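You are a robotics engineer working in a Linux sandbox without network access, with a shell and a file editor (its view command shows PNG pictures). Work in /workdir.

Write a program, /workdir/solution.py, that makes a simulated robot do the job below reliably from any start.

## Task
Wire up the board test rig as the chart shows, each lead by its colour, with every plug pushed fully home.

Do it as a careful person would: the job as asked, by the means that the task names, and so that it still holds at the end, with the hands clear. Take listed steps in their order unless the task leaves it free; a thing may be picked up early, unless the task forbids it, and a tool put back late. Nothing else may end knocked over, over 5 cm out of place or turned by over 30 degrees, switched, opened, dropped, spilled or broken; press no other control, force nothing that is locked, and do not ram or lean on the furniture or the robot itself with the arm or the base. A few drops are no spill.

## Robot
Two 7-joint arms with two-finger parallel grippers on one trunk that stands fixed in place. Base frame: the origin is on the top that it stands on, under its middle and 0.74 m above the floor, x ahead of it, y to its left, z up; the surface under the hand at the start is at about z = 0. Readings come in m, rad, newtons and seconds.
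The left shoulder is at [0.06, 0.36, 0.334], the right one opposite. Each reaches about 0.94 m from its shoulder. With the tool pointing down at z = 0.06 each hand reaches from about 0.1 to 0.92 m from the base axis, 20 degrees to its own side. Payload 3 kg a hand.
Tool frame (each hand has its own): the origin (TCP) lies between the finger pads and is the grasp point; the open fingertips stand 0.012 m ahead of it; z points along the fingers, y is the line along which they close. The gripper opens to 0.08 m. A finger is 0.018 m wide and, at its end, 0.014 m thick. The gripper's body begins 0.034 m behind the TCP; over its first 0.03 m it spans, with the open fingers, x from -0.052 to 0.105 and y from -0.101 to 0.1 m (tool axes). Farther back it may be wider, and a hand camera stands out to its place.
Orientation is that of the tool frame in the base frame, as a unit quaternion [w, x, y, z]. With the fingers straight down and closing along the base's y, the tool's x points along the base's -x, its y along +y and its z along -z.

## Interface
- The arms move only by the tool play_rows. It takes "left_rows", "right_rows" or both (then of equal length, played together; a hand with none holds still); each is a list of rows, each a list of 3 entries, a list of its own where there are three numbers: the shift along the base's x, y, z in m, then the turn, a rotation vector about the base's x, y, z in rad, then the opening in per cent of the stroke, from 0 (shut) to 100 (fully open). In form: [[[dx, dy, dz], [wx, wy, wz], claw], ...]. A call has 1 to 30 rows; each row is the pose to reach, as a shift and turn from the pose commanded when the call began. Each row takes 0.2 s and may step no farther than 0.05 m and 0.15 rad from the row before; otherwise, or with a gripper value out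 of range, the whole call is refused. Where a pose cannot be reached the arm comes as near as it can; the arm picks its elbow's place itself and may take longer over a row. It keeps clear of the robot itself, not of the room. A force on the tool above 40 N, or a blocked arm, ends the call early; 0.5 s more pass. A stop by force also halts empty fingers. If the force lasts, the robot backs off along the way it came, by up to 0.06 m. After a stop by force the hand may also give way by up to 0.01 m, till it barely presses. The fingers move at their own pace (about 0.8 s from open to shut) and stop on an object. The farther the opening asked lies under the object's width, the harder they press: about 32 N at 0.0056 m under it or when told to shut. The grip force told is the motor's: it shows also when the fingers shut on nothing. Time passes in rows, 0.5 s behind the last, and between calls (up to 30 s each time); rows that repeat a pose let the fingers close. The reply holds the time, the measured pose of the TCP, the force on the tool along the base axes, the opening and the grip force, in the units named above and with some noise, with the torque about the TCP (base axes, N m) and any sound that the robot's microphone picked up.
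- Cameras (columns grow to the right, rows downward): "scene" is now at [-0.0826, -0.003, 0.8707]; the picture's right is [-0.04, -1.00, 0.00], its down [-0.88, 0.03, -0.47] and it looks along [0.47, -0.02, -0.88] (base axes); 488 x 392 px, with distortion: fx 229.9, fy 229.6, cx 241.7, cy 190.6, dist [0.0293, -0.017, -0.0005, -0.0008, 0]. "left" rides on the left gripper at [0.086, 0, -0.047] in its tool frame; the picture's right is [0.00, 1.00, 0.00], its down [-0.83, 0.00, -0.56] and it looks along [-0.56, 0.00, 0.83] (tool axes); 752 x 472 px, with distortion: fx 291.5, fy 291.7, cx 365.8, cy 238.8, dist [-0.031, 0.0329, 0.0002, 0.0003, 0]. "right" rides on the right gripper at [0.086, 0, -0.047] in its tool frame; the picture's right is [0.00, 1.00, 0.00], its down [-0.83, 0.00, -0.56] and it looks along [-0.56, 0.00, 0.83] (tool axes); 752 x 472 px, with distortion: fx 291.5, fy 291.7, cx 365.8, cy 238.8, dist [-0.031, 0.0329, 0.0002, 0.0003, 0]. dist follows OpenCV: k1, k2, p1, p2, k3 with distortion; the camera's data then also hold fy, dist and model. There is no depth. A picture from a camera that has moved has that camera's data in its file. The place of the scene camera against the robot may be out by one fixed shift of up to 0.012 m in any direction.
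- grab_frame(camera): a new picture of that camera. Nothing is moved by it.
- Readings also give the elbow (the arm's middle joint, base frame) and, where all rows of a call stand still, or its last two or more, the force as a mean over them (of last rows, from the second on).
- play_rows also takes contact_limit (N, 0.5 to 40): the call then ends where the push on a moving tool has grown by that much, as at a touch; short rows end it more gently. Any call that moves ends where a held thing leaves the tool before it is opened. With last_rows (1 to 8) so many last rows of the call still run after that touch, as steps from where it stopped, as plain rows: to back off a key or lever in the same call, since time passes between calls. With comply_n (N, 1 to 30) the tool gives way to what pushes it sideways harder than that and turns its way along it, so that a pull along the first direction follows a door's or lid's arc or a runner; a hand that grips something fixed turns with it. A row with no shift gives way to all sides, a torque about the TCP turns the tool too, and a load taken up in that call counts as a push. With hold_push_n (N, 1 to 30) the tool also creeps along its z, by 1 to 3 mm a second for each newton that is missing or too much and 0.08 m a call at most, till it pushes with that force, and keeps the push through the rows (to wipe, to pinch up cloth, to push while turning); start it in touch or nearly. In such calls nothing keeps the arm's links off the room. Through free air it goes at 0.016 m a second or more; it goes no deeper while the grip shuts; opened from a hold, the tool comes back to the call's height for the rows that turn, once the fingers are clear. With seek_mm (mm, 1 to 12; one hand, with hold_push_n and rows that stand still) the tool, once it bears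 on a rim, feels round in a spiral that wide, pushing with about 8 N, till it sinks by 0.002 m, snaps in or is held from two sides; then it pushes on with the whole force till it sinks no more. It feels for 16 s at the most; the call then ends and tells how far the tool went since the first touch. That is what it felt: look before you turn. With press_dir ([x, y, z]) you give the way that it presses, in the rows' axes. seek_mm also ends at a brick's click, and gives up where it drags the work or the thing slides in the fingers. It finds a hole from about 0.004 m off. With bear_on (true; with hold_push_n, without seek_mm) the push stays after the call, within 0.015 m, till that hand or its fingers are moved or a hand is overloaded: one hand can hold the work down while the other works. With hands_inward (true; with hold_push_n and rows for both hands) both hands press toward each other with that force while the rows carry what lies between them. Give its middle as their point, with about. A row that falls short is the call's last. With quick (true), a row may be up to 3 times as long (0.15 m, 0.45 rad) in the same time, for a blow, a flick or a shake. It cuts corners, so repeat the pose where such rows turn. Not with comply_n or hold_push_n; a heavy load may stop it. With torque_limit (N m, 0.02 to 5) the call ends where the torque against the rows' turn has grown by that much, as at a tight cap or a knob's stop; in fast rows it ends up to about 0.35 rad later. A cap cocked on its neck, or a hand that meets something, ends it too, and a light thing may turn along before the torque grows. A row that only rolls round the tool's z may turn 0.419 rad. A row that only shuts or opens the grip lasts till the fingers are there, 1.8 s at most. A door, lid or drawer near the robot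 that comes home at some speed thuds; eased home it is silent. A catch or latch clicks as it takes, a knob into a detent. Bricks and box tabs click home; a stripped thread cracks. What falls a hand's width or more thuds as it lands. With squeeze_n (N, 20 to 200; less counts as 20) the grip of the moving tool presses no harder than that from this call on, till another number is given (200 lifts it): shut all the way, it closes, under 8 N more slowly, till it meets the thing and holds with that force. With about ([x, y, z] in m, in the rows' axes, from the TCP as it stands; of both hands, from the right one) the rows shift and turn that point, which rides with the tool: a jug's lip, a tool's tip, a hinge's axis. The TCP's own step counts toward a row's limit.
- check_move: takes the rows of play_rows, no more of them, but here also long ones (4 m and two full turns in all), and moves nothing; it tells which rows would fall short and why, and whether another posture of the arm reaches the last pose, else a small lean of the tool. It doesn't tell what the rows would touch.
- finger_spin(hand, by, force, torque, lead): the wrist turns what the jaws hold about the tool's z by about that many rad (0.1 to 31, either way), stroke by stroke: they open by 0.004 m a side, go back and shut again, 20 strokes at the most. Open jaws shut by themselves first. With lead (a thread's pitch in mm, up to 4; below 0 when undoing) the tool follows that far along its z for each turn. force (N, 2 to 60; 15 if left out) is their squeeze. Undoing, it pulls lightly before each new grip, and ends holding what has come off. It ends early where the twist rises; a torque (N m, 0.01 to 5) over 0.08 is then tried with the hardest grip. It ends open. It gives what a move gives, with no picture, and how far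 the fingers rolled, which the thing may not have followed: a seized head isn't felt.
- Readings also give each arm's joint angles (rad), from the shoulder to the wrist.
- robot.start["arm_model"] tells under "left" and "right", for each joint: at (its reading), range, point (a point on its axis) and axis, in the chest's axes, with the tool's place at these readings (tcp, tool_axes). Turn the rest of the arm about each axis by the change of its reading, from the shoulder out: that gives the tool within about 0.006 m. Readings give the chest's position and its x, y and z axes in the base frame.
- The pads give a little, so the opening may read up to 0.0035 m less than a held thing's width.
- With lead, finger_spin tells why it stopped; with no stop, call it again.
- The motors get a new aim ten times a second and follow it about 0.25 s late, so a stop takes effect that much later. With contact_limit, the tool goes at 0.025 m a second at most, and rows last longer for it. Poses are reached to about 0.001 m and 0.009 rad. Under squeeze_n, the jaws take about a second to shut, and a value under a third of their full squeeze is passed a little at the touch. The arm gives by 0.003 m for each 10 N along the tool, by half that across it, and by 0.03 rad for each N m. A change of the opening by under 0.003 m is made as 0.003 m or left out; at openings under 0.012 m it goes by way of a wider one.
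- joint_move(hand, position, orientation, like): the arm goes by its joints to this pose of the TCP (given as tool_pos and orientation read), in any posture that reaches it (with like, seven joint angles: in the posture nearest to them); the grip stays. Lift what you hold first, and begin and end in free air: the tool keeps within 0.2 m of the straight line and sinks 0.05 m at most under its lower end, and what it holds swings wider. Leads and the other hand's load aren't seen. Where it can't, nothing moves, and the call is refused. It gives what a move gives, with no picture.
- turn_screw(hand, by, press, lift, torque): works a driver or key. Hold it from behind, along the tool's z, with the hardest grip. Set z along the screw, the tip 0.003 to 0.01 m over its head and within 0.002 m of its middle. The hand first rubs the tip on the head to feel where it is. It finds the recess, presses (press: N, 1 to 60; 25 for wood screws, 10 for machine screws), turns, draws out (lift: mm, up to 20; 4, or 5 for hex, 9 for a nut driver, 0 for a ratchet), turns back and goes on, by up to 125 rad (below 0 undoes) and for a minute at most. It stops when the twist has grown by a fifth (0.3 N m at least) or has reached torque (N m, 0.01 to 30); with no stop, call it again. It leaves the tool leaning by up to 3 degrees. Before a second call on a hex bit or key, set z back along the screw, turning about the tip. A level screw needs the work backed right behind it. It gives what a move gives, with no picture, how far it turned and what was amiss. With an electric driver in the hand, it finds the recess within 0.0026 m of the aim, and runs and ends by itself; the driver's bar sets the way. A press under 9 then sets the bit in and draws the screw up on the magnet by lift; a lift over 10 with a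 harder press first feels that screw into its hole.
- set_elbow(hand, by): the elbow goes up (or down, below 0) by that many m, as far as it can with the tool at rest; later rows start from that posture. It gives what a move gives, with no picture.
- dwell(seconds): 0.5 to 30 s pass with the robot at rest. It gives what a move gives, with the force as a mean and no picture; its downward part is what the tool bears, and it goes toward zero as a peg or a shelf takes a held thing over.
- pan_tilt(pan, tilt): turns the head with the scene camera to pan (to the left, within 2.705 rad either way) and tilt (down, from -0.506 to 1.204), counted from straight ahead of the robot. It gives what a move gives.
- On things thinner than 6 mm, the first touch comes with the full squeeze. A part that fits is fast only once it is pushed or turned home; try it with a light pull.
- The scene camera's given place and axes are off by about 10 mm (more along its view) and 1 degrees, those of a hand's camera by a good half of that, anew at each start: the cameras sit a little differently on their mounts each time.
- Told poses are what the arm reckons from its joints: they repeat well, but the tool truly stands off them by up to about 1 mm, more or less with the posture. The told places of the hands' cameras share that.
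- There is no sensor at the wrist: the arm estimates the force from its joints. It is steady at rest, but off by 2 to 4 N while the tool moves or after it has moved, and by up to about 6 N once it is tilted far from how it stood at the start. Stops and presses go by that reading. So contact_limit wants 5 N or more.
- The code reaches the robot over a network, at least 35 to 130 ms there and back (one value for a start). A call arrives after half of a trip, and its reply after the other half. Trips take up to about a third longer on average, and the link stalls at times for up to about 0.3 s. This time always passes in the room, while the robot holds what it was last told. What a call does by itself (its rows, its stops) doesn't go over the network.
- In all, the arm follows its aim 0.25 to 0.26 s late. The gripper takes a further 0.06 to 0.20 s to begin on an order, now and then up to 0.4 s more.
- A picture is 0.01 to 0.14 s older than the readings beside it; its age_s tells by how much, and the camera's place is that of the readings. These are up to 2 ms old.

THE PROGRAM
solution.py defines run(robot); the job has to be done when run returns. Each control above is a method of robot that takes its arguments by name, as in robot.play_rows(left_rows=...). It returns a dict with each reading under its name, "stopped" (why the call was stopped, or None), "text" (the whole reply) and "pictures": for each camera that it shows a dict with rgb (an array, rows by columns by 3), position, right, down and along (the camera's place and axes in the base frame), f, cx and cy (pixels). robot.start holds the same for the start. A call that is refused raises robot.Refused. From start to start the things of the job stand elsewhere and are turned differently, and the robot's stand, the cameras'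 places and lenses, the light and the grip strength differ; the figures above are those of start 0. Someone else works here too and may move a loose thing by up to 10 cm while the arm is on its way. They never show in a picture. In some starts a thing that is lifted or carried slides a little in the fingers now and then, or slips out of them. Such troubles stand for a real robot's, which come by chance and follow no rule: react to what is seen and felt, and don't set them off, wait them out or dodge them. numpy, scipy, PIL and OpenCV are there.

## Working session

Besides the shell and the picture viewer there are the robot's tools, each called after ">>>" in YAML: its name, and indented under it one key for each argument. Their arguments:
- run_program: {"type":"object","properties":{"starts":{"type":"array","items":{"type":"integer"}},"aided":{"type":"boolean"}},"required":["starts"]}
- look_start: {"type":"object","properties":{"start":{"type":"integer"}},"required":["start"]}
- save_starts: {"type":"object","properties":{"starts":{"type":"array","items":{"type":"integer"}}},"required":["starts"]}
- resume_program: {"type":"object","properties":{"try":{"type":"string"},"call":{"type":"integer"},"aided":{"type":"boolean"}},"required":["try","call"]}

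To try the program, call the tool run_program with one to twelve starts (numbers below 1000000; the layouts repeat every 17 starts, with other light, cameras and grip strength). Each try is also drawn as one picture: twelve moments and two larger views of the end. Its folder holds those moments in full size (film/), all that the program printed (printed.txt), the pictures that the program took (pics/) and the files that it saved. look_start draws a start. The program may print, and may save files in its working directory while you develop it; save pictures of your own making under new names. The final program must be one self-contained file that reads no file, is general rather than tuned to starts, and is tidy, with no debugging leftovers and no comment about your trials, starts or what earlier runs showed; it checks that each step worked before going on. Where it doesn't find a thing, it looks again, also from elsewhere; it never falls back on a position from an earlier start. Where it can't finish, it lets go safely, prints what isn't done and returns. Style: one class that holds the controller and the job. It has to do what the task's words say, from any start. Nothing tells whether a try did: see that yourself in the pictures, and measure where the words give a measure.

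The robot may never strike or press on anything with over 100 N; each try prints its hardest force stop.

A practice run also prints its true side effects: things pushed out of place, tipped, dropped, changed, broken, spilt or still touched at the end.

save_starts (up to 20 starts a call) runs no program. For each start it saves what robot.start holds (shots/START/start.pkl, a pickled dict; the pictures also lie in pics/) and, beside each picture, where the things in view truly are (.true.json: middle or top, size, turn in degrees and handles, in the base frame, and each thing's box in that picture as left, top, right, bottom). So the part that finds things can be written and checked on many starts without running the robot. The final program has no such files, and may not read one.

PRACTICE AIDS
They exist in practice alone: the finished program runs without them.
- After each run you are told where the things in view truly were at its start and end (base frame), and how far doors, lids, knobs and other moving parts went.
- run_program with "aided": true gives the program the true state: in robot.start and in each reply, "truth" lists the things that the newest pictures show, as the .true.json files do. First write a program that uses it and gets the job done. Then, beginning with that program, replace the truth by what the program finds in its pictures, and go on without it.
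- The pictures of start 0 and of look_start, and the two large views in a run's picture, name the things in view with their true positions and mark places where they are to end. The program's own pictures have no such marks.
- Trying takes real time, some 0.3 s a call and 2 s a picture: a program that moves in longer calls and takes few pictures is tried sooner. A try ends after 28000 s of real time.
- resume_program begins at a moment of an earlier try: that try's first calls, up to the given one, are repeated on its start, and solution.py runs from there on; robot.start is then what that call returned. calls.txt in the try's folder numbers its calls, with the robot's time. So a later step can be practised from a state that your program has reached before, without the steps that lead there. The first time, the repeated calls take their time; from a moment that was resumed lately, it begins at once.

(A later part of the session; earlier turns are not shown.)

View /workdir/runs/050_start261/film.png

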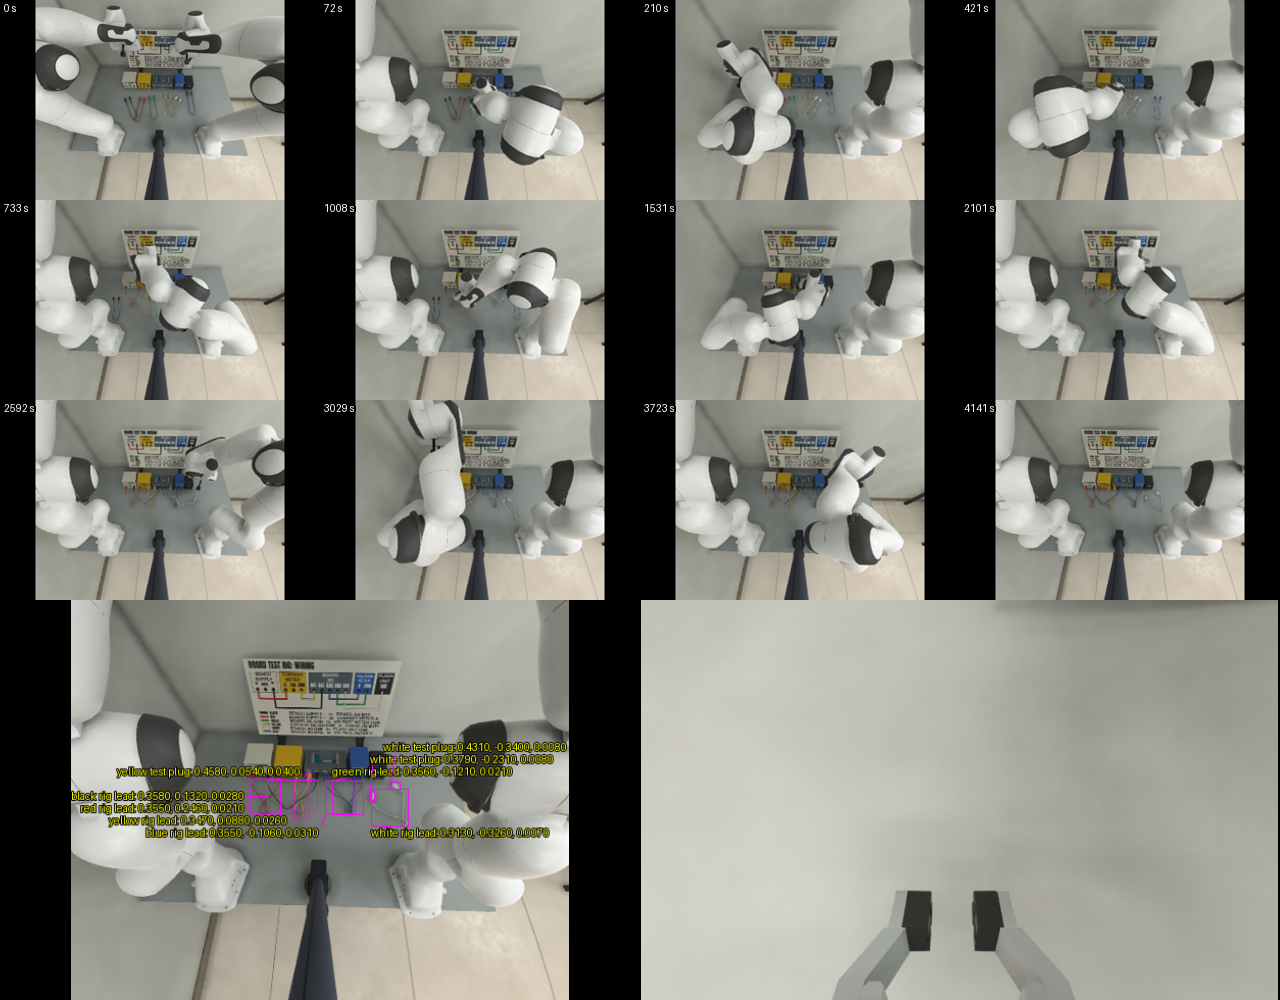

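```bash
cd /workdir; ls; ls src dev | head -120; wc -l src/*; cat src/h_job.py
```

```text
dev
pics
runs
shots
solution.py
src
start0
dev:
base.py
cam.py
ed.py
endpics.py
ev.py
ex1.py
ex2.py
ex3.py
ex4.py
ex5.py
ex6.py
ex7.py
ex8.py
final_045.py
hook.py
keep_041.py
keep_sol.py
kin.py
mk.sh
mkset.py
mkset2.py
mont.py
mot.py
over.py
pics.py
res.py
res2.py
sc.py
show.sh
sock.py
sol.py
src_v1
src_v10
src_v11
src_v12
src_v13
src_v14
src_v2
src_v3
src_v4
src_v5
src_v6
src_v7
src_v8
src_v9
stat.py
t100.py
t101.py
t102.py
t110.py
t111.py
t112.py
t113.py
t114.py
t115.py
t120.py
t121.py
t122.py
t123.py
t124.py
t125.py
t126.py
t130.py
t131.py
t132.py
t133.py
t134.py
t20.py
t21.py
t22.py
t23.py
t24.py
t30.py
t31.py
t32.py
t33.py
t40.py
t41.py
t42.py
t43.py
t44.py
t45.py
t50.py
t51.py
t52.py
t53.py
t54.py
t60.py
t61.py
t62.py
t63.py
t64.py
t65.py
t70.py
t71.py
t72.py
t73.py
t74.py
t75.py
t76.py
t77.py
t78.py
t80.py
t81.py
t82.py
t83.py
t84.py
t85.py
t90.py
t91.py
t92.py
tops.py
viz.py

src:
a_head.py
b_geom.py
c_kin.py
d_cam.py
    75 src/a_head.py
    59 src/b_geom.py
   187 src/c_kin.py
    59 src/d_cam.py
   176 src/e_sock.py
   271 src/f_plug.py
   327 src/g_plan.py
   792 src/h_job.py
  1946 total

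# ---------------------------------------------------------------- the controller and the job

class RigWirer:
    """One hand works at a time while the other waits aside. A step that fails raises RuntimeError."""

    def __init__(self, robot):
        self.robot = robot
        self.state = robot.start
        self.hand = None
        self.arms, self.nominal, self.opening, self.mount_error, self.rigs = {}, {}, {}, {}, {}
        for hand in HANDS:
            self.arms[hand] = arm_model(robot.start["arm_model"][hand], np.array(robot.start["chest position"]))
            self.nominal[hand] = compose(invert(self.pose(hand)), told_pose(robot.start["pictures"][hand]))
            self.opening[hand] = robot.start[hand + "_finger_gap"]
            self.mount_error[hand] = np.zeros(6)
        self.wiring = {}
        self.plugged = {}
        self.doubtful = set()
        self.loose = {colour: [] for colour in PLUGS}
        self.linked = set()
        self.moves = dict.fromkeys(PLUGS, 0)
        self.missed = []
        self.held = None
        self.squeeze = FULL_GRIP
        self.heard = {"snap": 0, "pop": 0}

    # ------------------------------------------------------------ readings and motion

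    @property
    def arm(self):
        return self.arms[self.hand]

    @property
    def rig(self):
        return self.rigs[self.hand]

    @property
    def gap(self):
        return self.state[self.hand + "_finger_gap"]

    @property
    def force(self):
        return np.array(self.state.get(self.hand + "_mean force", self.state[self.hand + "_force"]))

    @property
    def angles(self):
        return np.array(self.state[self.hand + "_joint angles"])

    def pose(self, hand=None):
        hand = hand or self.hand
        rotation = Rotation.from_quat(np.roll(self.state[hand + "_orientation"], -1))
        return np.array(self.state[hand + "_tool_pos"]), rotation.as_matrix()

    def call(self, control, **arguments):
        """Calls one of the robot's controls, and listens for plugs that snap in or pop out."""
        reply = control(**arguments)
        for sound in self.heard:
            self.heard[sound] += str(reply.get("heard")).count(sound)
        return reply

    def picture(self, camera):
        return self.call(self.robot.grab_frame, camera=camera)["pictures"][camera]

    def look(self):
        return make_view(self.picture(self.hand), self.nominal[self.hand], self.mount_error[self.hand])

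    def play(self, shift=(0, 0, 0), swing=(0, 0, 0), step=0.02, hold=0, **limits):
        """Shifts and turns the tool evenly. With limits, tells whether one of them stopped the motion."""
        count = int(np.clip(np.ceil(max(np.linalg.norm(shift) / step, np.linalg.norm(swing) / 0.1)), 1, 30 - hold))
        claw = float(np.clip(100 * self.opening[self.hand] / STROKE, 0, 100))
        rows = [[[float(v) * k / count for v in shift], [float(v) * k / count for v in swing], claw]
                for k in [*range(1, count + 1), *[count] * hold]]
        self.state = self.call(self.robot.play_rows, **{self.hand + "_rows": rows}, squeeze_n=self.squeeze, **limits)
        if self.state["stopped"] and not limits:
            raise RuntimeError(self.state["stopped"])
        return bool(self.state["stopped"])

    def move(self, goal, **options):
        """A short straight move. With limits, tells whether one of them stopped it."""
        position, rotation = self.pose()
        stopped = self.play(goal[0] - position, turn_between(rotation, goal[1]), **options)
        if not stopped and np.linalg.norm(self.pose()[0] - goal[0]) > 0.008:
            raise RuntimeError("the arm fell short of its goal")
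        return stopped

    def set_fingers(self, opening, squeeze=FULL_GRIP):
        self.opening[self.hand], self.squeeze = opening, squeeze
        self.play(hold=2)

    def travel(self, *goals, tolerance=0.015, onward=()):
        """A long move near the straight lines through some poses, in postures that keep the elbow in and up."""
        for cramped in [False] if self.held else [abs(self.angles[4]) > 2.7, True]:
            if cramped:
                any(self.joint_move(*way) for way in ways_out(self.arm, self.angles, self.pose()[0])[:30:5])
            path = plan_path(self.arm, self.angles, [self.pose(), *goals], onward, tolerance, bool(self.held))
            if path and all((self.carry if self.held else self.joint_move)(*stop) for stop in path):
                return
        raise RuntimeError("the way is out of the arm's reach")

    def drive(self, control, **arguments):
        self.state = self.call(control, hand=self.hand, **arguments)
        if self.state["stopped"]:
            raise RuntimeError(self.state["stopped"])

    def joint_move(self, goal, like):
        """Takes the arm to a pose in a given posture, and tells whether the robot found a way."""
        with contextlib.suppress(self.robot.Refused):
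            self.drive(self.robot.joint_move, position=goal[0].tolist(), like=like.tolist(),
                       orientation=np.roll(Rotation.from_matrix(goal[1]).as_quat(), 1).tolist())
            return True
        return False

    def carry(self, goal, like):
        """A slow move that ends as soon as the held lead pulls. An arm that strays from its posture is set right."""
        position, rotation = self.pose()
        if self.play(goal[0] - position, turn_between(rotation, goal[1]), step=0.01, contact_limit=10):
            raise RuntimeError("the lead is caught or has left the fingers")
        if self.gap < EMPTY_GAP:
            raise RuntimeError("the lead has left the fingers")
        arrived = np.linalg.norm(self.pose()[0] - goal[0]) < 0.008
        extra = strain(self.arm, self.angles[None])[0] - strain(self.arm, like[None])[0]
        delicate = goal[0][2] > 0.15 or max(like[4], self.angles[4]) > 1.5
        if not arrived or extra > 6 or delicate and np.abs(self.angles - like).max() > 0.3:
            if self.joint_move(goal, like):
                return True
            self.ease()
        return arrived

    def ease(self):
        """Brings a strained arm into an easier posture, above all to keep its elbow off the wall."""
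        if strain(self.arm, self.angles[None])[0] > 8:
            self.joint_move(self.pose(), easier_posture(self.arm, self.pose(), self.angles))

    def rise(self, height=CLEAR_HEIGHT):
        """Takes the hand straight up, and frees the open fingers of a cable that holds them back."""
        for opening, reach, limit in ((0.07, 1, 10), (0.006, 1, 10), (0.07, 1, 10), (0.07, 2, 10), (0.006, 2, 10),
                                      (0.07, 2, 22), (0.006, 1, 22)):
            up = height - self.pose()[0][2]
            if up < 0.01 or not self.play([0, 0, up], step=0.006, contact_limit=limit) or self.held:
                return
            self.shed_cable(opening, reach)
        raise RuntimeError("a cable holds the hand back")

    def withdraw(self):
        """Takes the hand up clear of all leads, and forward to the rig's front if the arm has much more room there."""
        (x, y, z), rotation = self.pose()
        front = min((rig[0][0] for rig in self.rigs.values()), default=x)
        above, ahead = (least_strain(self.arm, (np.array([at, y, FREE_HEIGHT]), rotation)) for at in (x, front))
        if z < CLEAR_HEIGHT and above > ahead + 6:
            self.rise()
            self.play([front - x, 0, 0.035], step=0.006, contact_limit=10)
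        self.rise(FREE_HEIGHT)

    def shed_cable(self, opening, reach):
        """A cable sticks to a finger or hangs round both: they open wide and give way to its pull, or they shut."""
        position, rotation = self.pose()
        side = rotation[:, 1] * np.sign(self.force @ rotation[:, 1])
        self.play([0, 0, np.clip(0.075 - position[2], -0.02 * reach, 0)])
        if opening > 0.01:
            self.opening[self.hand] = opening
            self.play(0.04 * reach * side * [1, 1, 0], step=0.008, hold=3, contact_limit=10)
        else:
            self.set_fingers(0.0, LIGHT_GRIP)
            self.set_fingers(self.gap + opening)

    def unfold(self):
        """Draws the hand back and up, and turns the shoulder round for the work while the upper arm is upright."""
        self.opening[self.hand], (x, _, z) = 0.0, self.pose()[0]
        self.play([min(0.46 - x, 0), 0, max(0.52 - z, 0)], hold=2)
        positions, rotations, _, _ = forward(self.arm, UNFOLDING)
        for position, rotation, like in zip(positions, rotations, UNFOLDING):
            self.joint_move((position, rotation), like)

    def park(self):
        self.rise()
        self.travel((PARK * [1, -inward(self.arm), 1], fingers_down(0, 0.7)), tolerance=0.05)

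    def use(self, hand):
        if hand != self.hand:
            self.park()
            self.hand = hand
            self.travel((np.array([0.42, -0.2 * inward(self.arms[hand]), 0.35]), fingers_down()), tolerance=0.05)

    # ------------------------------------------------------------ finding the rig

    def find_rig(self):
        """Parks the hands, spots the rig and reads its chart with the head, and measures it with each hand."""
        for self.hand in HANDS:
            self.park()
        pan, tilt = self.state["head pan, tilt"]
        for turn_by, lift_by in ((0, 0), (0, 0.15), (0.3, 0.1), (-0.3, 0.1)):
            if turn_by or lift_by:
                self.state = self.call(self.robot.pan_tilt, pan=pan + turn_by, tilt=tilt - lift_by)
            view = make_view(self.picture("scene"))
            guess = spot_rig(view)
            self.wiring = guess and read_chart(view, guess) or self.wiring
            if guess and self.wiring:
                break
        else:
            raise RuntimeError("the rig and its chart were not found")
        for hand in HANDS:
            self.use(hand)
            guess = self.measure_rig(guess)
            for aside in (0.0, -0.2 * inward(self.arms[hand])):
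                self.look_down(place(guess, [-0.19, aside, 0]), 0.24)
                self.note_links()

    def measure_rig(self, guess):
        """Pictures of the sockets from several sides give the rig's pose and how the camera sits."""
        side = 1 if self.hand == "left" else -1
        for extra in (0.0, 0.03, -0.03):
            pictures, rig = [], None
            for back, aside, height, yaw, tilt in ((0.10, 0.10, 0.15, 0.0, 0.5), (0.09, 0.02, 0.10, 0.3, 0.4),
                                                   (0.09, 0.14, 0.10, -0.3, 0.4), (0.07, 0.06, 0.07, 0.0, 0.2)):
                self.travel((place(rig or guess, [-back, side * aside + extra, height]),
                             fingers_down(side * yaw, tilt)), tolerance=0.025)
                pictures.append(self.picture(self.hand))
                rig = rig or match_sockets(make_view(pictures[-1]), guess)
                if rig is None:
                    break
            self.rise()
            result = rig and adjust(pictures, self.nominal[self.hand], rig)
            if result:
                self.rigs[self.hand], self.mount_error[self.hand] = result
                return self.rig
        raise RuntimeError("the sockets were not found")

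    # ------------------------------------------------------------ finding the plugs

    def free_sockets(self, colour):
        return [name for name in self.wiring[colour] if name not in self.plugged]

    def middle(self, colour):
        """The place along the rig midway between a lead's sockets."""
        return np.mean([SOCKETS[name] for name in self.wiring[colour]])

    def note_links(self):
        """Notes the leads that cross, but go to such different parts of the rig that they must not be hooked."""
        self.linked |= {pair for pair in crossings(self.loose) if np.ptp([*map(self.middle, pair)]) > 0.15}

    def look_down(self, point, height=0.15, nearest=-0.09):
        """Maps the bench from above a point and notes the loose plugs that show."""
        if point[1] * inward(self.arm) > 0.2 and len(self.rigs) == 2:
            self.use("left" if point[1] > 0 else "right")
        x, y, _ = within(self.rig, point)
        self.rise()
        self.travel((place(self.rig, [min(x, nearest) + 0.065, y, height]), self.rig[1] @ fingers_down(0, -0.35)))
        bench = bench_map(self.look(), self.rig, self.plugged)
        counts = {colour: len(self.free_sockets(colour)) for colour in self.wiring}
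        bench.leads = map_leads(bench, self.rig, self.plugged)
        bench.plugs = {colour: find_plugs(bench, self.rig, colour)[:count] if count else []
                       for colour, count in counts.items()}
        for colour, found in bench.plugs.items():
            for plug in found:
                survey_plug(plug, bench)
            unseen = [old for old in self.loose[colour] if (height > 0.2 or not on_map(bench, old.middle))
                      and all(np.linalg.norm(old.middle - plug.middle) > 0.03 for plug in found)]
            self.loose[colour] = (found + unseen)[:counts[colour]]
        return bench

    def survey(self):
        for y in sorted((-0.19, 0.19), key=lambda y: abs(y - self.pose()[0][1])):
            self.look_down(np.array([self.rig[0][0] - 0.19, y, 0]), 0.24)
        self.note_links()

    def locate(self, colour, rank=lambda plug: 0):
        """A bench map from above a lead's loose plugs, or above the first in rank if they lie apart.

        The bench is searched if they are not where they were last seen.
        """
        search = [(-0.17, y, 0.24) for y in (0.25, -0.25)] + [(-0.1, y, 0.15) for y in np.arange(-0.3, 0.41, 0.14)]
        search += [(-0.26, y, 0.24) for y in (0.35, 0.12, -0.12, -0.35)]
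        asides = itertools.cycle((0.0, 0.0, 0.045, -0.045, 0.09, -0.09))
        for looks in range(24):
            if self.loose[colour]:
                self.loose[colour].sort(key=rank)
< truncated lines 415-640 >
... = turn(-angle * socket[1][:, 1])
            goal = socket[0] + lean @ (position - socket[0]), lean @ rotation
            if place(goal, HAND_POINTS)[:, 2].min() > 0.008:
                self.move(goal, step=0.002, hold=1, contact_limit=15)
                return

    def shove(self, axis, rest, ahead, lift=0):
        """Pushes the held plug ahead and gives way to the side forces on it, but for a wanted lift."""
        load = self.force - rest
        self.play(ahead * axis + (load - (load @ axis) * axis - [0, 0, lift]) * GIVE, step=0.0012, hold=2,
                  contact_limit=40)

    def push_home(self, shape, socket, hold, rest):
        """Pushes till the plug snaps in, and seats it. One that jams is worked up and down."""
        axis, level = socket[1][:, 0], self.pose()[0][2]
        for lift in (0, 12, -12, 20, -20):
            for _ in range(7):
                push, depth = (rest - self.force) @ axis, self.tip(shape, socket, hold)[0]
                if self.heard["snap"]:
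                    return self.seat(axis, rest)
                self.check_hold(shape)
                if push > 32 or depth > shape.pin + 0.004 or (level - self.pose()[0][2]) * np.sign(lift) > 0.006:
                    break
                self.shove(axis, rest, np.clip(shape.pin - depth + 0.001, 0.0015, (36 - push) * GIVE), lift)
            self.play((self.force - rest) * GIVE, step=0.004, hold=2, contact_limit=40)
            if depth > shape.pin + 0.004:
                break
        if not self.heard["snap"]:
            raise RuntimeError("the plug does not snap home")
        self.seat(axis, rest)

    def seat(self, axis, rest):
        """The snap comes a little before the end stop: pushes on till the plug withstands a much greater force."""
        wanted = np.clip((rest - self.force) @ axis + 11, 26, 33)
        for _ in range(6):
            missing = wanted - (rest - self.force) @ axis
            if missing < 2.5:
                return
            self.shove(axis, rest, missing * GIVE)
        raise RuntimeError("the plug does not come to its end stop")

    # ------------------------------------------------------------ choosing the next step

    def spots(self, plug, bench, wanted):
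        """The places where a plug may be laid near the rig's y = wanted."""
        ends = [SOCKETS[name] for name in self.wiring[plug.colour] if name in self.plugged]
        ends += [rig_y(self.rig, other) for other in self.other_plugs(plug)]
        return clear_spots(self.rig, bench, plug.colour, wanted, ends[0] if ends else wanted + 0.1)

    def plan_step(self, hand, plug, bench, spots, name=None, extra=0.0):
        """A hand's step that takes a plug for a socket, or else to lay it on one of some spots, with its cost."""
        scene = self.arms[hand], self.rigs[hand], self.plugged, self.missed, plug
        cost, grasp = plugging_grasp(*scene, name) if name else fetching_grasp(*scene)
        if grasp and not name:
            cost += laying_pose(self.arms[hand], spots, grasp)[0]
        return SimpleNamespace(cost=cost + extra - 2 * plug.clarity + (hand != self.hand), hand=hand, plug=plug,
                               grasp=grasp, name=name, bench=bench, spots=spots, lifting=None)

    def perform(self, steps):
        """Carries out the cheapest of some steps and tells whether it worked."""
        step = min(steps, key=lambda step: step.cost)
        if step.cost == np.inf:
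            raise LookupError("a plug lies where no hand can take it")
        self.use(step.hand)
        return self.attempt(self.carry_out, step)

    def plug_one(self, colour):
        """Puts in one plug of a lead. If no grasp is fit for that, a plug is only laid in a better way."""
        for name in self.doubtful.intersection(self.wiring[colour]):
            return self.reseat(colour, name)
        bench = self.locate(colour)
        plugs = bench.plugs[colour]
        spots = {id(plug): self.spots(plug, bench, rig_y(self.rig, plug)) for plug in plugs}
        steps = [self.plan_step(hand, plug, bench, spots[id(plug)], name, extra)
                 for hand in HANDS for extra, plug, name in pair_up(self.rig, plugs, self.free_sockets(colour))]
        if all(step.cost == np.inf for step in steps):
            steps = [self.plan_step(hand, plug, bench, spots[id(plug)]) for hand in HANDS for plug in plugs]
        self.perform(steps)

    def shift_lead(self, colour, slot):
        """Moves a lead to a slot nearby, plug by plug, the leading one first."""
        way = np.sign(slot - np.mean([rig_y(self.rig, plug) for plug in self.loose[colour]]))
        overview = self.look_down(place(self.rig, [-0.16, slot - 0.05 * way, 0]), 0.24)
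        for side in (way, -way):
            def rank(plug):
                return -side * plug.middle[1]

            bench = self.locate(colour, rank)
            plug = min(bench.plugs[colour], key=rank)
            spots = self.spots(plug, overview, slot + side * LEAD_WIDTH / 2)
            in_place = np.linalg.norm((plug.middle - spots[0][1])[:2]) < 0.02
            if not (in_place or self.perform([self.plan_step(hand, plug, bench, spots) for hand in HANDS])):
                return

    def lift_lead(self, colour, slot):
        """Lifts a lead out from among the others and lays it in a slot, the held plug on the hand's inward side.

        A lead is lifted only by a plug's body. If the fingers have no room there, that plug is first laid better.
        """
        overview = self.look_down(place(self.rig, [-0.16, slot, 0]), 0.24)
        bench, steps = self.locate(colour), []
        for hand, plug in itertools.product(HANDS, bench.plugs[colour]):
            spots = self.landing_spots(hand, overview, colour, slot)
            step = self.plan_step(hand, plug, bench, spots)
            step.spots = self.spots(plug, bench, rig_y(self.rig, plug))
            liftable = step.grasp and step.grasp.on_body
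            step.cost += self.plan_lifting(step, plug.cable[:20][-1][0], overview, spots) if liftable else 8
            steps.append(step)
        self.perform(steps)

    def landing_spots(self, hand, overview, colour, slot):
        """The places for the far plug of a lead that a hand lands in a slot."""
        aside = inward(self.arms[hand]) * LEAD_WIDTH / 2
        return clear_spots(self.rigs[hand], overview, colour, slot - aside, slot + 4 * aside, (0.0, 2 * aside))

    def plan_lifting(self, step, bend, overview, spots):
        """Adds to a step the way to lift its lead over its bend and to land it on one of some spots; gives the cost."""
        arm, rig = self.arms[step.hand], self.rigs[step.hand]
        lifting, step.lifting = lifting_path(arm, bend, step.grasp)
        step.grasp.onward = [shifted(step.grasp.tool, [0, 0, 0.08]), step.lifting[0]]
        landing, step.far_spot, step.landing = landing_path(arm, rig, spots, step.grasp)
        far_y = within(rig, step.far_spot)[1]
        step.near_spots = clear_spots(rig, overview, step.plug.colour, far_y + inward(arm) * LEAD_WIDTH, far_y)
        return lifting + landing

    # ------------------------------------------------------------ checking the sockets

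    def plug_in(self, colour, name):
        """Looks at a socket from above; gives the plug of this colour that sticks in it, or None."""
        for aside in (0.0, 0.03, -0.03):
            bench = self.look_down(place(self.rig, [0, SOCKETS[name] + aside, 0]), 0.15, nearest=-0.03)
            plug = plug_at_socket(bench, (socket_point(self.rig, name), self.rig[1]), colour)
            if plug and (plug.out < OUT_LIMIT or aside):
                return plug
        return None

    def take_seated(self, plug, name):
        """Shuts the fingers on a plug that sticks in a socket, and gives the socket's pose."""
        socket = socket_point(self.rig, name), self.rig[1]
        grasp = socket_grasp(self.rig, plug, socket)
        self.travel((np.r_[grasp.tool[0][:2], CLEAR_HEIGHT], grasp.tool[1]), onward=[grasp.tool])
        self.opening[self.hand] = grasp.opening
        self.move(shifted(grasp.tool, [0, 0, 0.03]), hold=2)
        if self.move(grasp.tool, step=0.003, contact_limit=7):
            raise RuntimeError("something lies under the hand")
        self.set_fingers(0.0)
        self.check_hold(plug.shape)
        self.held = SimpleNamespace(hand=self.hand, plug=plug, grasp=grasp,
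                                    spots=self.spots(plug, plug.bench, SOCKETS[name]))
        return socket

    def reseat(self, colour, name):
        """Sees to a socket in which a plug may stick only in part: that plug is pushed home or else drawn out."""
        plug = self.plug_in(colour, name)
        if plug is None:
            return self.doubtful.discard(name)
        socket, self.heard["snap"] = self.take_seated(plug, name), 0
        try:
            self.push_home(plug.shape, socket, compose(invert(self.pose()), plug.pose), self.force)
        except RuntimeError:
            self.pull_out(plug, name)
            raise
        self.leave_socket(plug, name)

    def pull_out(self, plug, name):
        """Draws a held plug out of its socket, in short steps so that the fingers cannot slide onto its cable."""
        start, pops = self.pose()[0], self.heard["pop"]
        self.plugged.pop(name, None)
        self.doubtful.add(name)
        for _ in range(9):
            self.play(-0.004 * self.rig[1][:, 0], step=0.0012, hold=1, contact_limit=40)
            self.check_hold(plug.shape)
            if np.linalg.norm(self.pose()[0] - start) > plug.shape.pin:
                self.heard["pop"] = pops
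                return self.doubtful.discard(name)
        raise RuntimeError("the plug does not come out")

    def start_over(self, colour):
        """Retrieves a plug that cannot be had: the lead is unplugged, lifted by that end and laid out anew."""
        name = next(name for name in self.wiring[colour] if name in self.plugged)
        slot = np.clip(self.middle(colour) + self.rig[0][1], -0.2, 0.2) - self.rig[0][1]
        overview = self.look_down(place(self.rig, [-0.16, slot, 0]), 0.24)
        plug = self.plug_in(colour, name)
        if plug is None:
            del self.plugged[name]
            return
        socket, step = self.take_seated(plug, name), self.held
        self.plan_lifting(step, place(socket, [-0.17, 0, 0]), overview,
                          self.landing_spots(self.hand, overview, colour, slot))
        self.pull_out(plug, name)
        self.draw_back(step.grasp)
        self.rise(CARRY_HEIGHT)
        self.lay_out(step)
        self.lay_down(step)

    def inspect(self):
        """Looks at every plug that was put in, and strikes off those that are missing or stand out.

        For each pop that was heard, the plug that stands out farthest counts among these.
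        """
        out = {}
        for name in sorted(self.plugged, key=lambda name: inward(self.arm) * SOCKETS[name]):
            plug = self.plug_in(self.plugged[name], name)
            out[name] = plug.out if plug else np.inf
        faulty = [name for rank, name in enumerate(sorted(out, key=out.get, reverse=True))
                  if out[name] > OUT_LIMIT or rank < self.heard["pop"]]
        self.plugged = {name: colour for name, colour in self.plugged.items() if name not in faulty}
        self.doubtful.update(faulty)
        self.heard["pop"] = 0
        if faulty:
            raise RuntimeError(f"the plug was not home in {', '.join(faulty)}")

    # ------------------------------------------------------------ the job

    def attempt(self, action, *arguments):
        """Does something and tells whether it worked; if not, says why and frees the hand."""
        try:
            action(*arguments)
            return True
        except (RuntimeError, self.robot.Refused) as trouble:
            print(f"Trouble: {trouble}")
        for _ in range(2):
            with contextlib.suppress(RuntimeError, self.robot.Refused):
                self.let_go()
                break
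        return False

    def connect(self, colour):
        attempts, self.missed = 0, []
        while self.free_sockets(colour):
            if attempts == 10:
                raise LookupError("its plug cannot be brought home")
            count = len(self.plugged)
            self.attempt(self.plug_one, colour)
            attempts = 0 if len(self.plugged) > count else attempts + 1

    def choose_action(self, colours):
        """A lead to go on with, and what to do with it. One that is half in or out of sight comes first."""
        for colour in colours:
            if len(self.free_sockets(colour)) == 1 or self.doubtful.intersection(self.wiring[colour]):
                return colour, self.connect
        if len(colours) > 1:
            self.attempt(self.survey)
        for colour in colours:
            if not self.loose[colour]:
                return colour, self.locate
        colour, slot, lifted = next_action(self.rig, self.wiring, {colour: self.loose[colour] for colour in colours},
                                           self.linked, [colour for colour in colours if self.moves[colour] < 3])
        if slot is None:
            return colour, self.connect
        self.moves[colour], self.missed = self.moves[colour] + 1, []
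        return colour, functools.partial(self.lift_lead if lifted else self.shift_lead, slot=slot)

    def wire_up(self):
        """Sorts and connects the leads, till all have had their turn or a plug is heard to pop out."""
        waiting, restarted = set(), set()
        for _ in range(30):
            colours = [colour for colour in self.wiring if self.free_sockets(colour) and colour not in waiting]
            if not colours or self.heard["pop"]:
                return
            colour, action = self.choose_action(colours)
            try:
                self.attempt(action, colour)
            except LookupError as trouble:
                print(f"Trouble with the {colour} lead: {trouble}")
                self.doubtful.update(self.free_sockets(colour))
                if len(self.free_sockets(colour)) == 1 and colour not in restarted:
                    restarted.add(colour)
                    self.attempt(self.start_over, colour)
                else:
                    waiting.add(colour)

    def run(self):
        for self.hand in HANDS:
            self.attempt(self.unfold)
        if any(self.attempt(self.find_rig) for _ in range(3)):
            for _ in range(5):
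                self.wire_up()
                if self.attempt(self.inspect) and not any(map(self.free_sockets, self.wiring)):
                    break
        self.attempt(self.park)
        if not self.wiring:
            print("Not done: no lead is connected, as the chart could not be read.")
        for colour in self.wiring:
            for name in self.free_sockets(colour):
                print(f"Not done: the {colour} lead is not in the socket {name}.")


def run(robot):
    RigWirer(robot).run()
```

```bash
cd /workdir; sed -n 255,495p src/h_job.py
```

```text
            for plug in found:
                survey_plug(plug, bench)
            unseen = [old for old in self.loose[colour] if (height > 0.2 or not on_map(bench, old.middle))
                      and all(np.linalg.norm(old.middle - plug.middle) > 0.03 for plug in found)]
            self.loose[colour] = (found + unseen)[:counts[colour]]
        return bench

    def survey(self):
        for y in sorted((-0.19, 0.19), key=lambda y: abs(y - self.pose()[0][1])):
            self.look_down(np.array([self.rig[0][0] - 0.19, y, 0]), 0.24)
        self.note_links()

    def locate(self, colour, rank=lambda plug: 0):
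        """A bench map from above a lead's loose plugs, or above the first in rank if they lie apart.

        The bench is searched if they are not where they were last seen.
        """
        search = [(-0.17, y, 0.24) for y in (0.25, -0.25)] + [(-0.1, y, 0.15) for y in np.arange(-0.3, 0.41, 0.14)]
        search += [(-0.26, y, 0.24) for y in (0.35, 0.12, -0.12, -0.35)]
        asides = itertools.cycle((0.0, 0.0, 0.045, -0.045, 0.09, -0.09))
        for looks in range(24):
            if self.loose[colour]:
                self.loose[colour].sort(key=rank)
                points = [plug.middle for plug in self.loose[colour]]
                point = np.mean(points, 0) if np.ptp(points, axis=0).max() < 0.09 else points[0]
                del self.loose[colour][0]
                bench = self.look_down(point + [0, next(asides), 0])
                if any(np.linalg.norm(plug.middle - point) < 0.06 or looks > 2 for plug in bench.plugs[colour]):
                    return bench
            elif search:
                x, y, height = search.pop(0)
                self.look_down(place(self.rig, [x, y, 0]), height)
        raise LookupError("no loose plug was found")

    # ------------------------------------------------------------ handling a plug

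    def check_hold(self, shape):
        if not 2 * shape.half_width - 0.0028 < self.gap < shape.widest:
            raise RuntimeError("the plug is not between the fingers")

    def take(self, step):
        """Shuts the fingers on a plug, or lightly on its cable. A plug for a socket is taken higher and flattened."""
        plug, grasp = step.plug, step.grasp
        self.missed.append(grasp)
        height = max(grasp.height, plug.shape.half_height - 0.0018) if step.name else grasp.height
        tool = shifted(self.approach(plug, grasp, step.bench), [0, 0, height - grasp.height])
        self.move(tool, step=0.002, hold=2, contact_limit=7)
        short = self.pose()[0] - tool[0]
        if np.linalg.norm(short) > 0.0055 or height + short[2] > plug.shape.half_height + 0.0005:
            raise RuntimeError("something lies under the hand")
        self.set_fingers(0.0, FULL_GRIP if grasp.on_body and not step.name else LIGHT_GRIP)
        if step.name and self.gap > THICKEST_CABLE:
            self.flatten(height + short[2] + 0.002)
        if grasp.on_body:
            self.check_hold(plug.shape)
        elif not EMPTY_GAP < self.gap < (THICKEST_CABLE if grasp.behind else plug.shape.widest):
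            raise RuntimeError("the cable is not between the fingers")
        self.missed.pop()

    def approach(self, plug, grasp, bench):
        """Brings the open fingers right over a grasp; gives its pose after a second look from close by.

        Among hanging cables the fingers come down shut and push them aside, so that none gets between them.
        """
        tool, sweeping = grasp.tool, grasp.hanging > 4
        self.travel((np.r_[tool[0][:2], CLEAR_HEIGHT], tool[1]), onward=[tool, *grasp.onward])
        self.opening[self.hand] = 0.0 if sweeping else grasp.opening
        self.move(shifted(tool, [0, 0, 0.046]), hold=1)
        if grasp.behind < 0.015:
            pose, fits = fit_plug(self.look(), grey_near(bench, plug.middle), plug.colour, plug.pose,
                                  [0.002, 0.003, 0.001, 0.05, 0.03, 0.06], 10.0)
            if fits.sum() > 20 and fits.mean() > 0.4:
                tool = grasp_pose(pose, grasp)
            elif grasp.hanging + grasp.lying == 0 and misses_near(tool, self.missed) < 2:
                raise RuntimeError("the plug is no longer where it was seen")
        above = shifted(tool, [0, 0, 0.0145 - grasp.height])
        if sweeping:
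            start = shifted(above, sweep_start(self.rig, self.plugged, plug, tool))
            self.move(shifted(start, [0, 0, 0.032]), hold=1)
            self.move(start, step=0.005, contact_limit=8)
            self.move(above, step=0.005, contact_limit=8)
            self.set_fingers(grasp.opening)
        else:
            self.move(shifted(above, [0, 0, 0.006]))
        return tool

    def flatten(self, press):
        """Presses a lightly held plug onto the bench, since its cable may have tipped it, and then grips it hard."""
        top = self.pose()[0][2]
        self.play([0, 0, -press], step=0.002, hold=2)
        self.set_fingers(0.0)
        self.play([0, 0, press - top + self.pose()[0][2]], hold=1)

    def draw_back(self, grasp):
        """Brings the held plug far enough from the rig to pass up by its knobs and the plugs that are in."""
        x, y, _ = within(self.rig, self.pose()[0])
        crowded = any(abs(SOCKETS[name] - y) < 0.05 + grasp.behind for name in self.plugged)
        room = x + min((0.08 if crowded else 0.055) + grasp.behind, 0.14)
        if room > 0.002:
            self.play(-room * self.rig[1][:, 0] + [0, 0, 0.002], step=0.005, contact_limit=25)

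    def lift(self, plug, grasp):
        """Draws a plug out from under the cables that cross it or that its pin could scoop up, and lifts it."""
        tip, way = plug.shape.pin + 0.008, 0.0
        for points, rear in ((plug.hanging, -0.02 - 2 * grasp.behind), (plug.lying, -0.002)):
            x, y, _ = within(plug.pose, points).T
            crossing = x[(np.abs(y) < 0.009) & (x > rear) & (x < tip)]
            if len(crossing) > 10:
                way = max(way, min(tip + 0.004 - np.median(crossing), 0.045))
        if way:
            self.play(-way * grasp.ahead + [0, 0, 0.003], step=0.005, contact_limit=8)
        self.draw_back(grasp)
        self.rise(CARRY_HEIGHT)

    def lay_out(self, step):
        """Lifts a whole lead till it hangs free of all others, and lands its far plug on a clear spot."""
        colour = step.plug.colour
        self.travel(*step.lifting, onward=step.landing[:1], tolerance=0.025)
        self.linked = {pair for pair in self.linked if colour not in pair}
        self.travel(*step.landing, onward=[(step.far_spot + [0.02, 0, CARRY_HEIGHT], fingers_down(0, step.grasp.tilt))])
        self.loose[colour], step.spots = [laid_plug(step.far_spot)], step.near_spots

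    def lay_down(self, step):
        """Lays the held plug on a clear place, trailing it so that it lies straight."""
        plug, grasp = step.plug, step.grasp
        _, pose = laying_pose(self.arm, step.spots, grasp)
        trail = np.array([0 if grasp.on_body else min(grasp.behind, 0.04), 0, 0])
        self.travel((np.r_[(pose[0] + trail)[:2], CARRY_HEIGHT], pose[1]), onward=[pose])
        self.move(shifted(pose, trail + [0, 0, 0.04]))
        self.move(pose, step=0.005, contact_limit=7)
        self.loose[plug.colour] = [laid_plug(pose[0] * [1, 1, 0] + [grasp.behind, 0, 0]), *self.other_plugs(plug)]
        self.release()

    def other_plugs(self, plug):
        return [other for other in self.loose[plug.colour] if other is not plug]

    def release(self):
        """Opens the fingers and takes them up.

        A cable may cling to one of them. So they shut once more, and rise till a plugged lead would be taut.
        """
        self.held, cable = None, self.gap < THICKEST_CABLE
        self.set_fingers(max(self.gap + 0.009, 0.015))
        if cable:
            self.rise(CARRY_HEIGHT)
            self.set_fingers(0.0, LIGHT_GRIP)
            self.set_fingers(0.015)
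        self.withdraw()
        if cable and self.plugged:
            self.ease()
            self.rise(TAUT_HEIGHT)

    def let_go(self):
        """After a step that failed: lays down whatever is held and takes the hand up out of the way."""
        if self.held and self.gap > EMPTY_GAP:
            try:
                self.draw_back(self.held.grasp)
                self.rise(CARRY_HEIGHT)
                self.lay_down(self.held)
            except RuntimeError as trouble:
                print(f"The plug is put down on the spot: {trouble}")
        if self.opening[self.hand] == 0 and self.gap > EMPTY_GAP:
            self.play([0, 0, min(0.018 - self.pose()[0][2], 0)], step=0.005, contact_limit=8)
            self.release()
        self.held = None
        if np.linalg.norm(self.force) > 12 and self.pose()[0][2] > 0.07:
            self.shed_cable(0.006, 2)
        self.withdraw()

    def carry_out(self, step):
        """Takes a plug, and plugs it in if the step names a socket; else lays it down in a better place."""
        plug, grasp = step.plug, step.grasp
        self.take(step)
        self.held, hold = step, hold_on(self.pose(), plug, grasp, creep(plug, grasp))
        self.lift(plug, grasp)
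        if step.lifting:
            self.lay_out(step)
        if not step.name:
            return self.lay_down(step)
        self.check_hold(plug.shape)
        socket = self.aim(plug, step.name, hold)
        self.doubtful.add(step.name)
        rest = self.enter(plug.shape, socket, hold)
        self.level(plug.shape, socket, hold, rest)
        self.push_home(plug.shape, socket, hold, rest)
        self.leave_socket(plug, step.name)

    def leave_socket(self, plug, name):
        self.plugged[name], self.held = plug.colour, None
        self.doubtful.discard(name)
        self.loose[plug.colour] = self.other_plugs(plug)
        self.set_fingers(2 * plug.shape.half_width + 0.009)
        self.play(self.rig[1] @ [-0.012, 0, 0.03], step=0.012)
        self.withdraw()

    def aim(self, plug, name, hold):
        """Carries the plug to its socket and looks past it; gives the socket's pose as the camera sees it."""
        socket = socket_point(self.rig, name), self.rig[1]
        side = np.sign(within(socket, self.pose()[0])[1]) or 1.0

        def tool_at(back, aside, up):
            return compose(socket, compose((np.array([-plug.shape.pin - back, aside, up]), np.eye(3)), invert(hold)))

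        self.travel((tool_at(0.03, 0.018 * side, 0.045)[0], self.rig[1] @ fingers_down(0, 0.25)),
                    onward=[tool_at(0.012, 0, 0.028), tool_at(-plug.shape.pin, 0, 0)])
        for aside in (0.018, -0.018, 0.0):
            self.move(tool_at(0.012, aside * side, 0.028), hold=1)
            self.check_hold(plug.shape)
            offset = socket_offset(self.look(), self.rig, name, self.plugged)
            if offset is not None:
                return shifted(socket, offset)
        return socket

    def tip(self, shape, socket, hold):
        """Where the tip of the held plug's pin is in a socket's frame."""
        return within(socket, place(compose(self.pose(), hold), [shape.pin, 0, 0]))

    def enter(self, shape, socket, hold):
        """Feeds the pin into the socket gently; feels for the hole, also higher and lower, if it meets the rim."""
        axis, self.heard["snap"] = socket[1][:, 0], 0
        start = compose(shifted(socket, -(shape.pin + 0.005) * axis), invert(hold))
        self.move(shifted(start, [0, 0, 0.024] - 0.004 * axis))
        for up in (0.0, 0.004, -0.004):
            if self.move(shifted(start, [0, 0, up] - 0.002 * axis), step=0.005, contact_limit=12):
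                raise RuntimeError("the plug bumps into something before the socket")
            self.move(shifted(start, [0, 0, up]), hold=2)
            self.check_hold(shape)
            rest, enough = self.force, shape.entered + 0.001 * bool(up)
            self.play((enough + 0.008) * axis, step=0.0012, hold=2, contact_limit=12)
            if self.tip(shape, socket, hold)[0] > enough:
                return rest
            self.play(-0.003 * axis, hold=1)
            self.play(hold=3, hold_push_n=12, seek_mm=4, press_dir=axis.tolist())
            if "sank" in str(self.state["stopped"]):
                enough = 0.002 + 0.0015 * bool(up)
            if self.heard["snap"] or self.tip(shape, socket, hold)[0] > enough:
                return rest
            self.play(-0.011 * axis, step=0.004, hold=1)
        raise RuntimeError("the pin does not enter the socket")

    def level(self, shape, socket, hold, rest):
```

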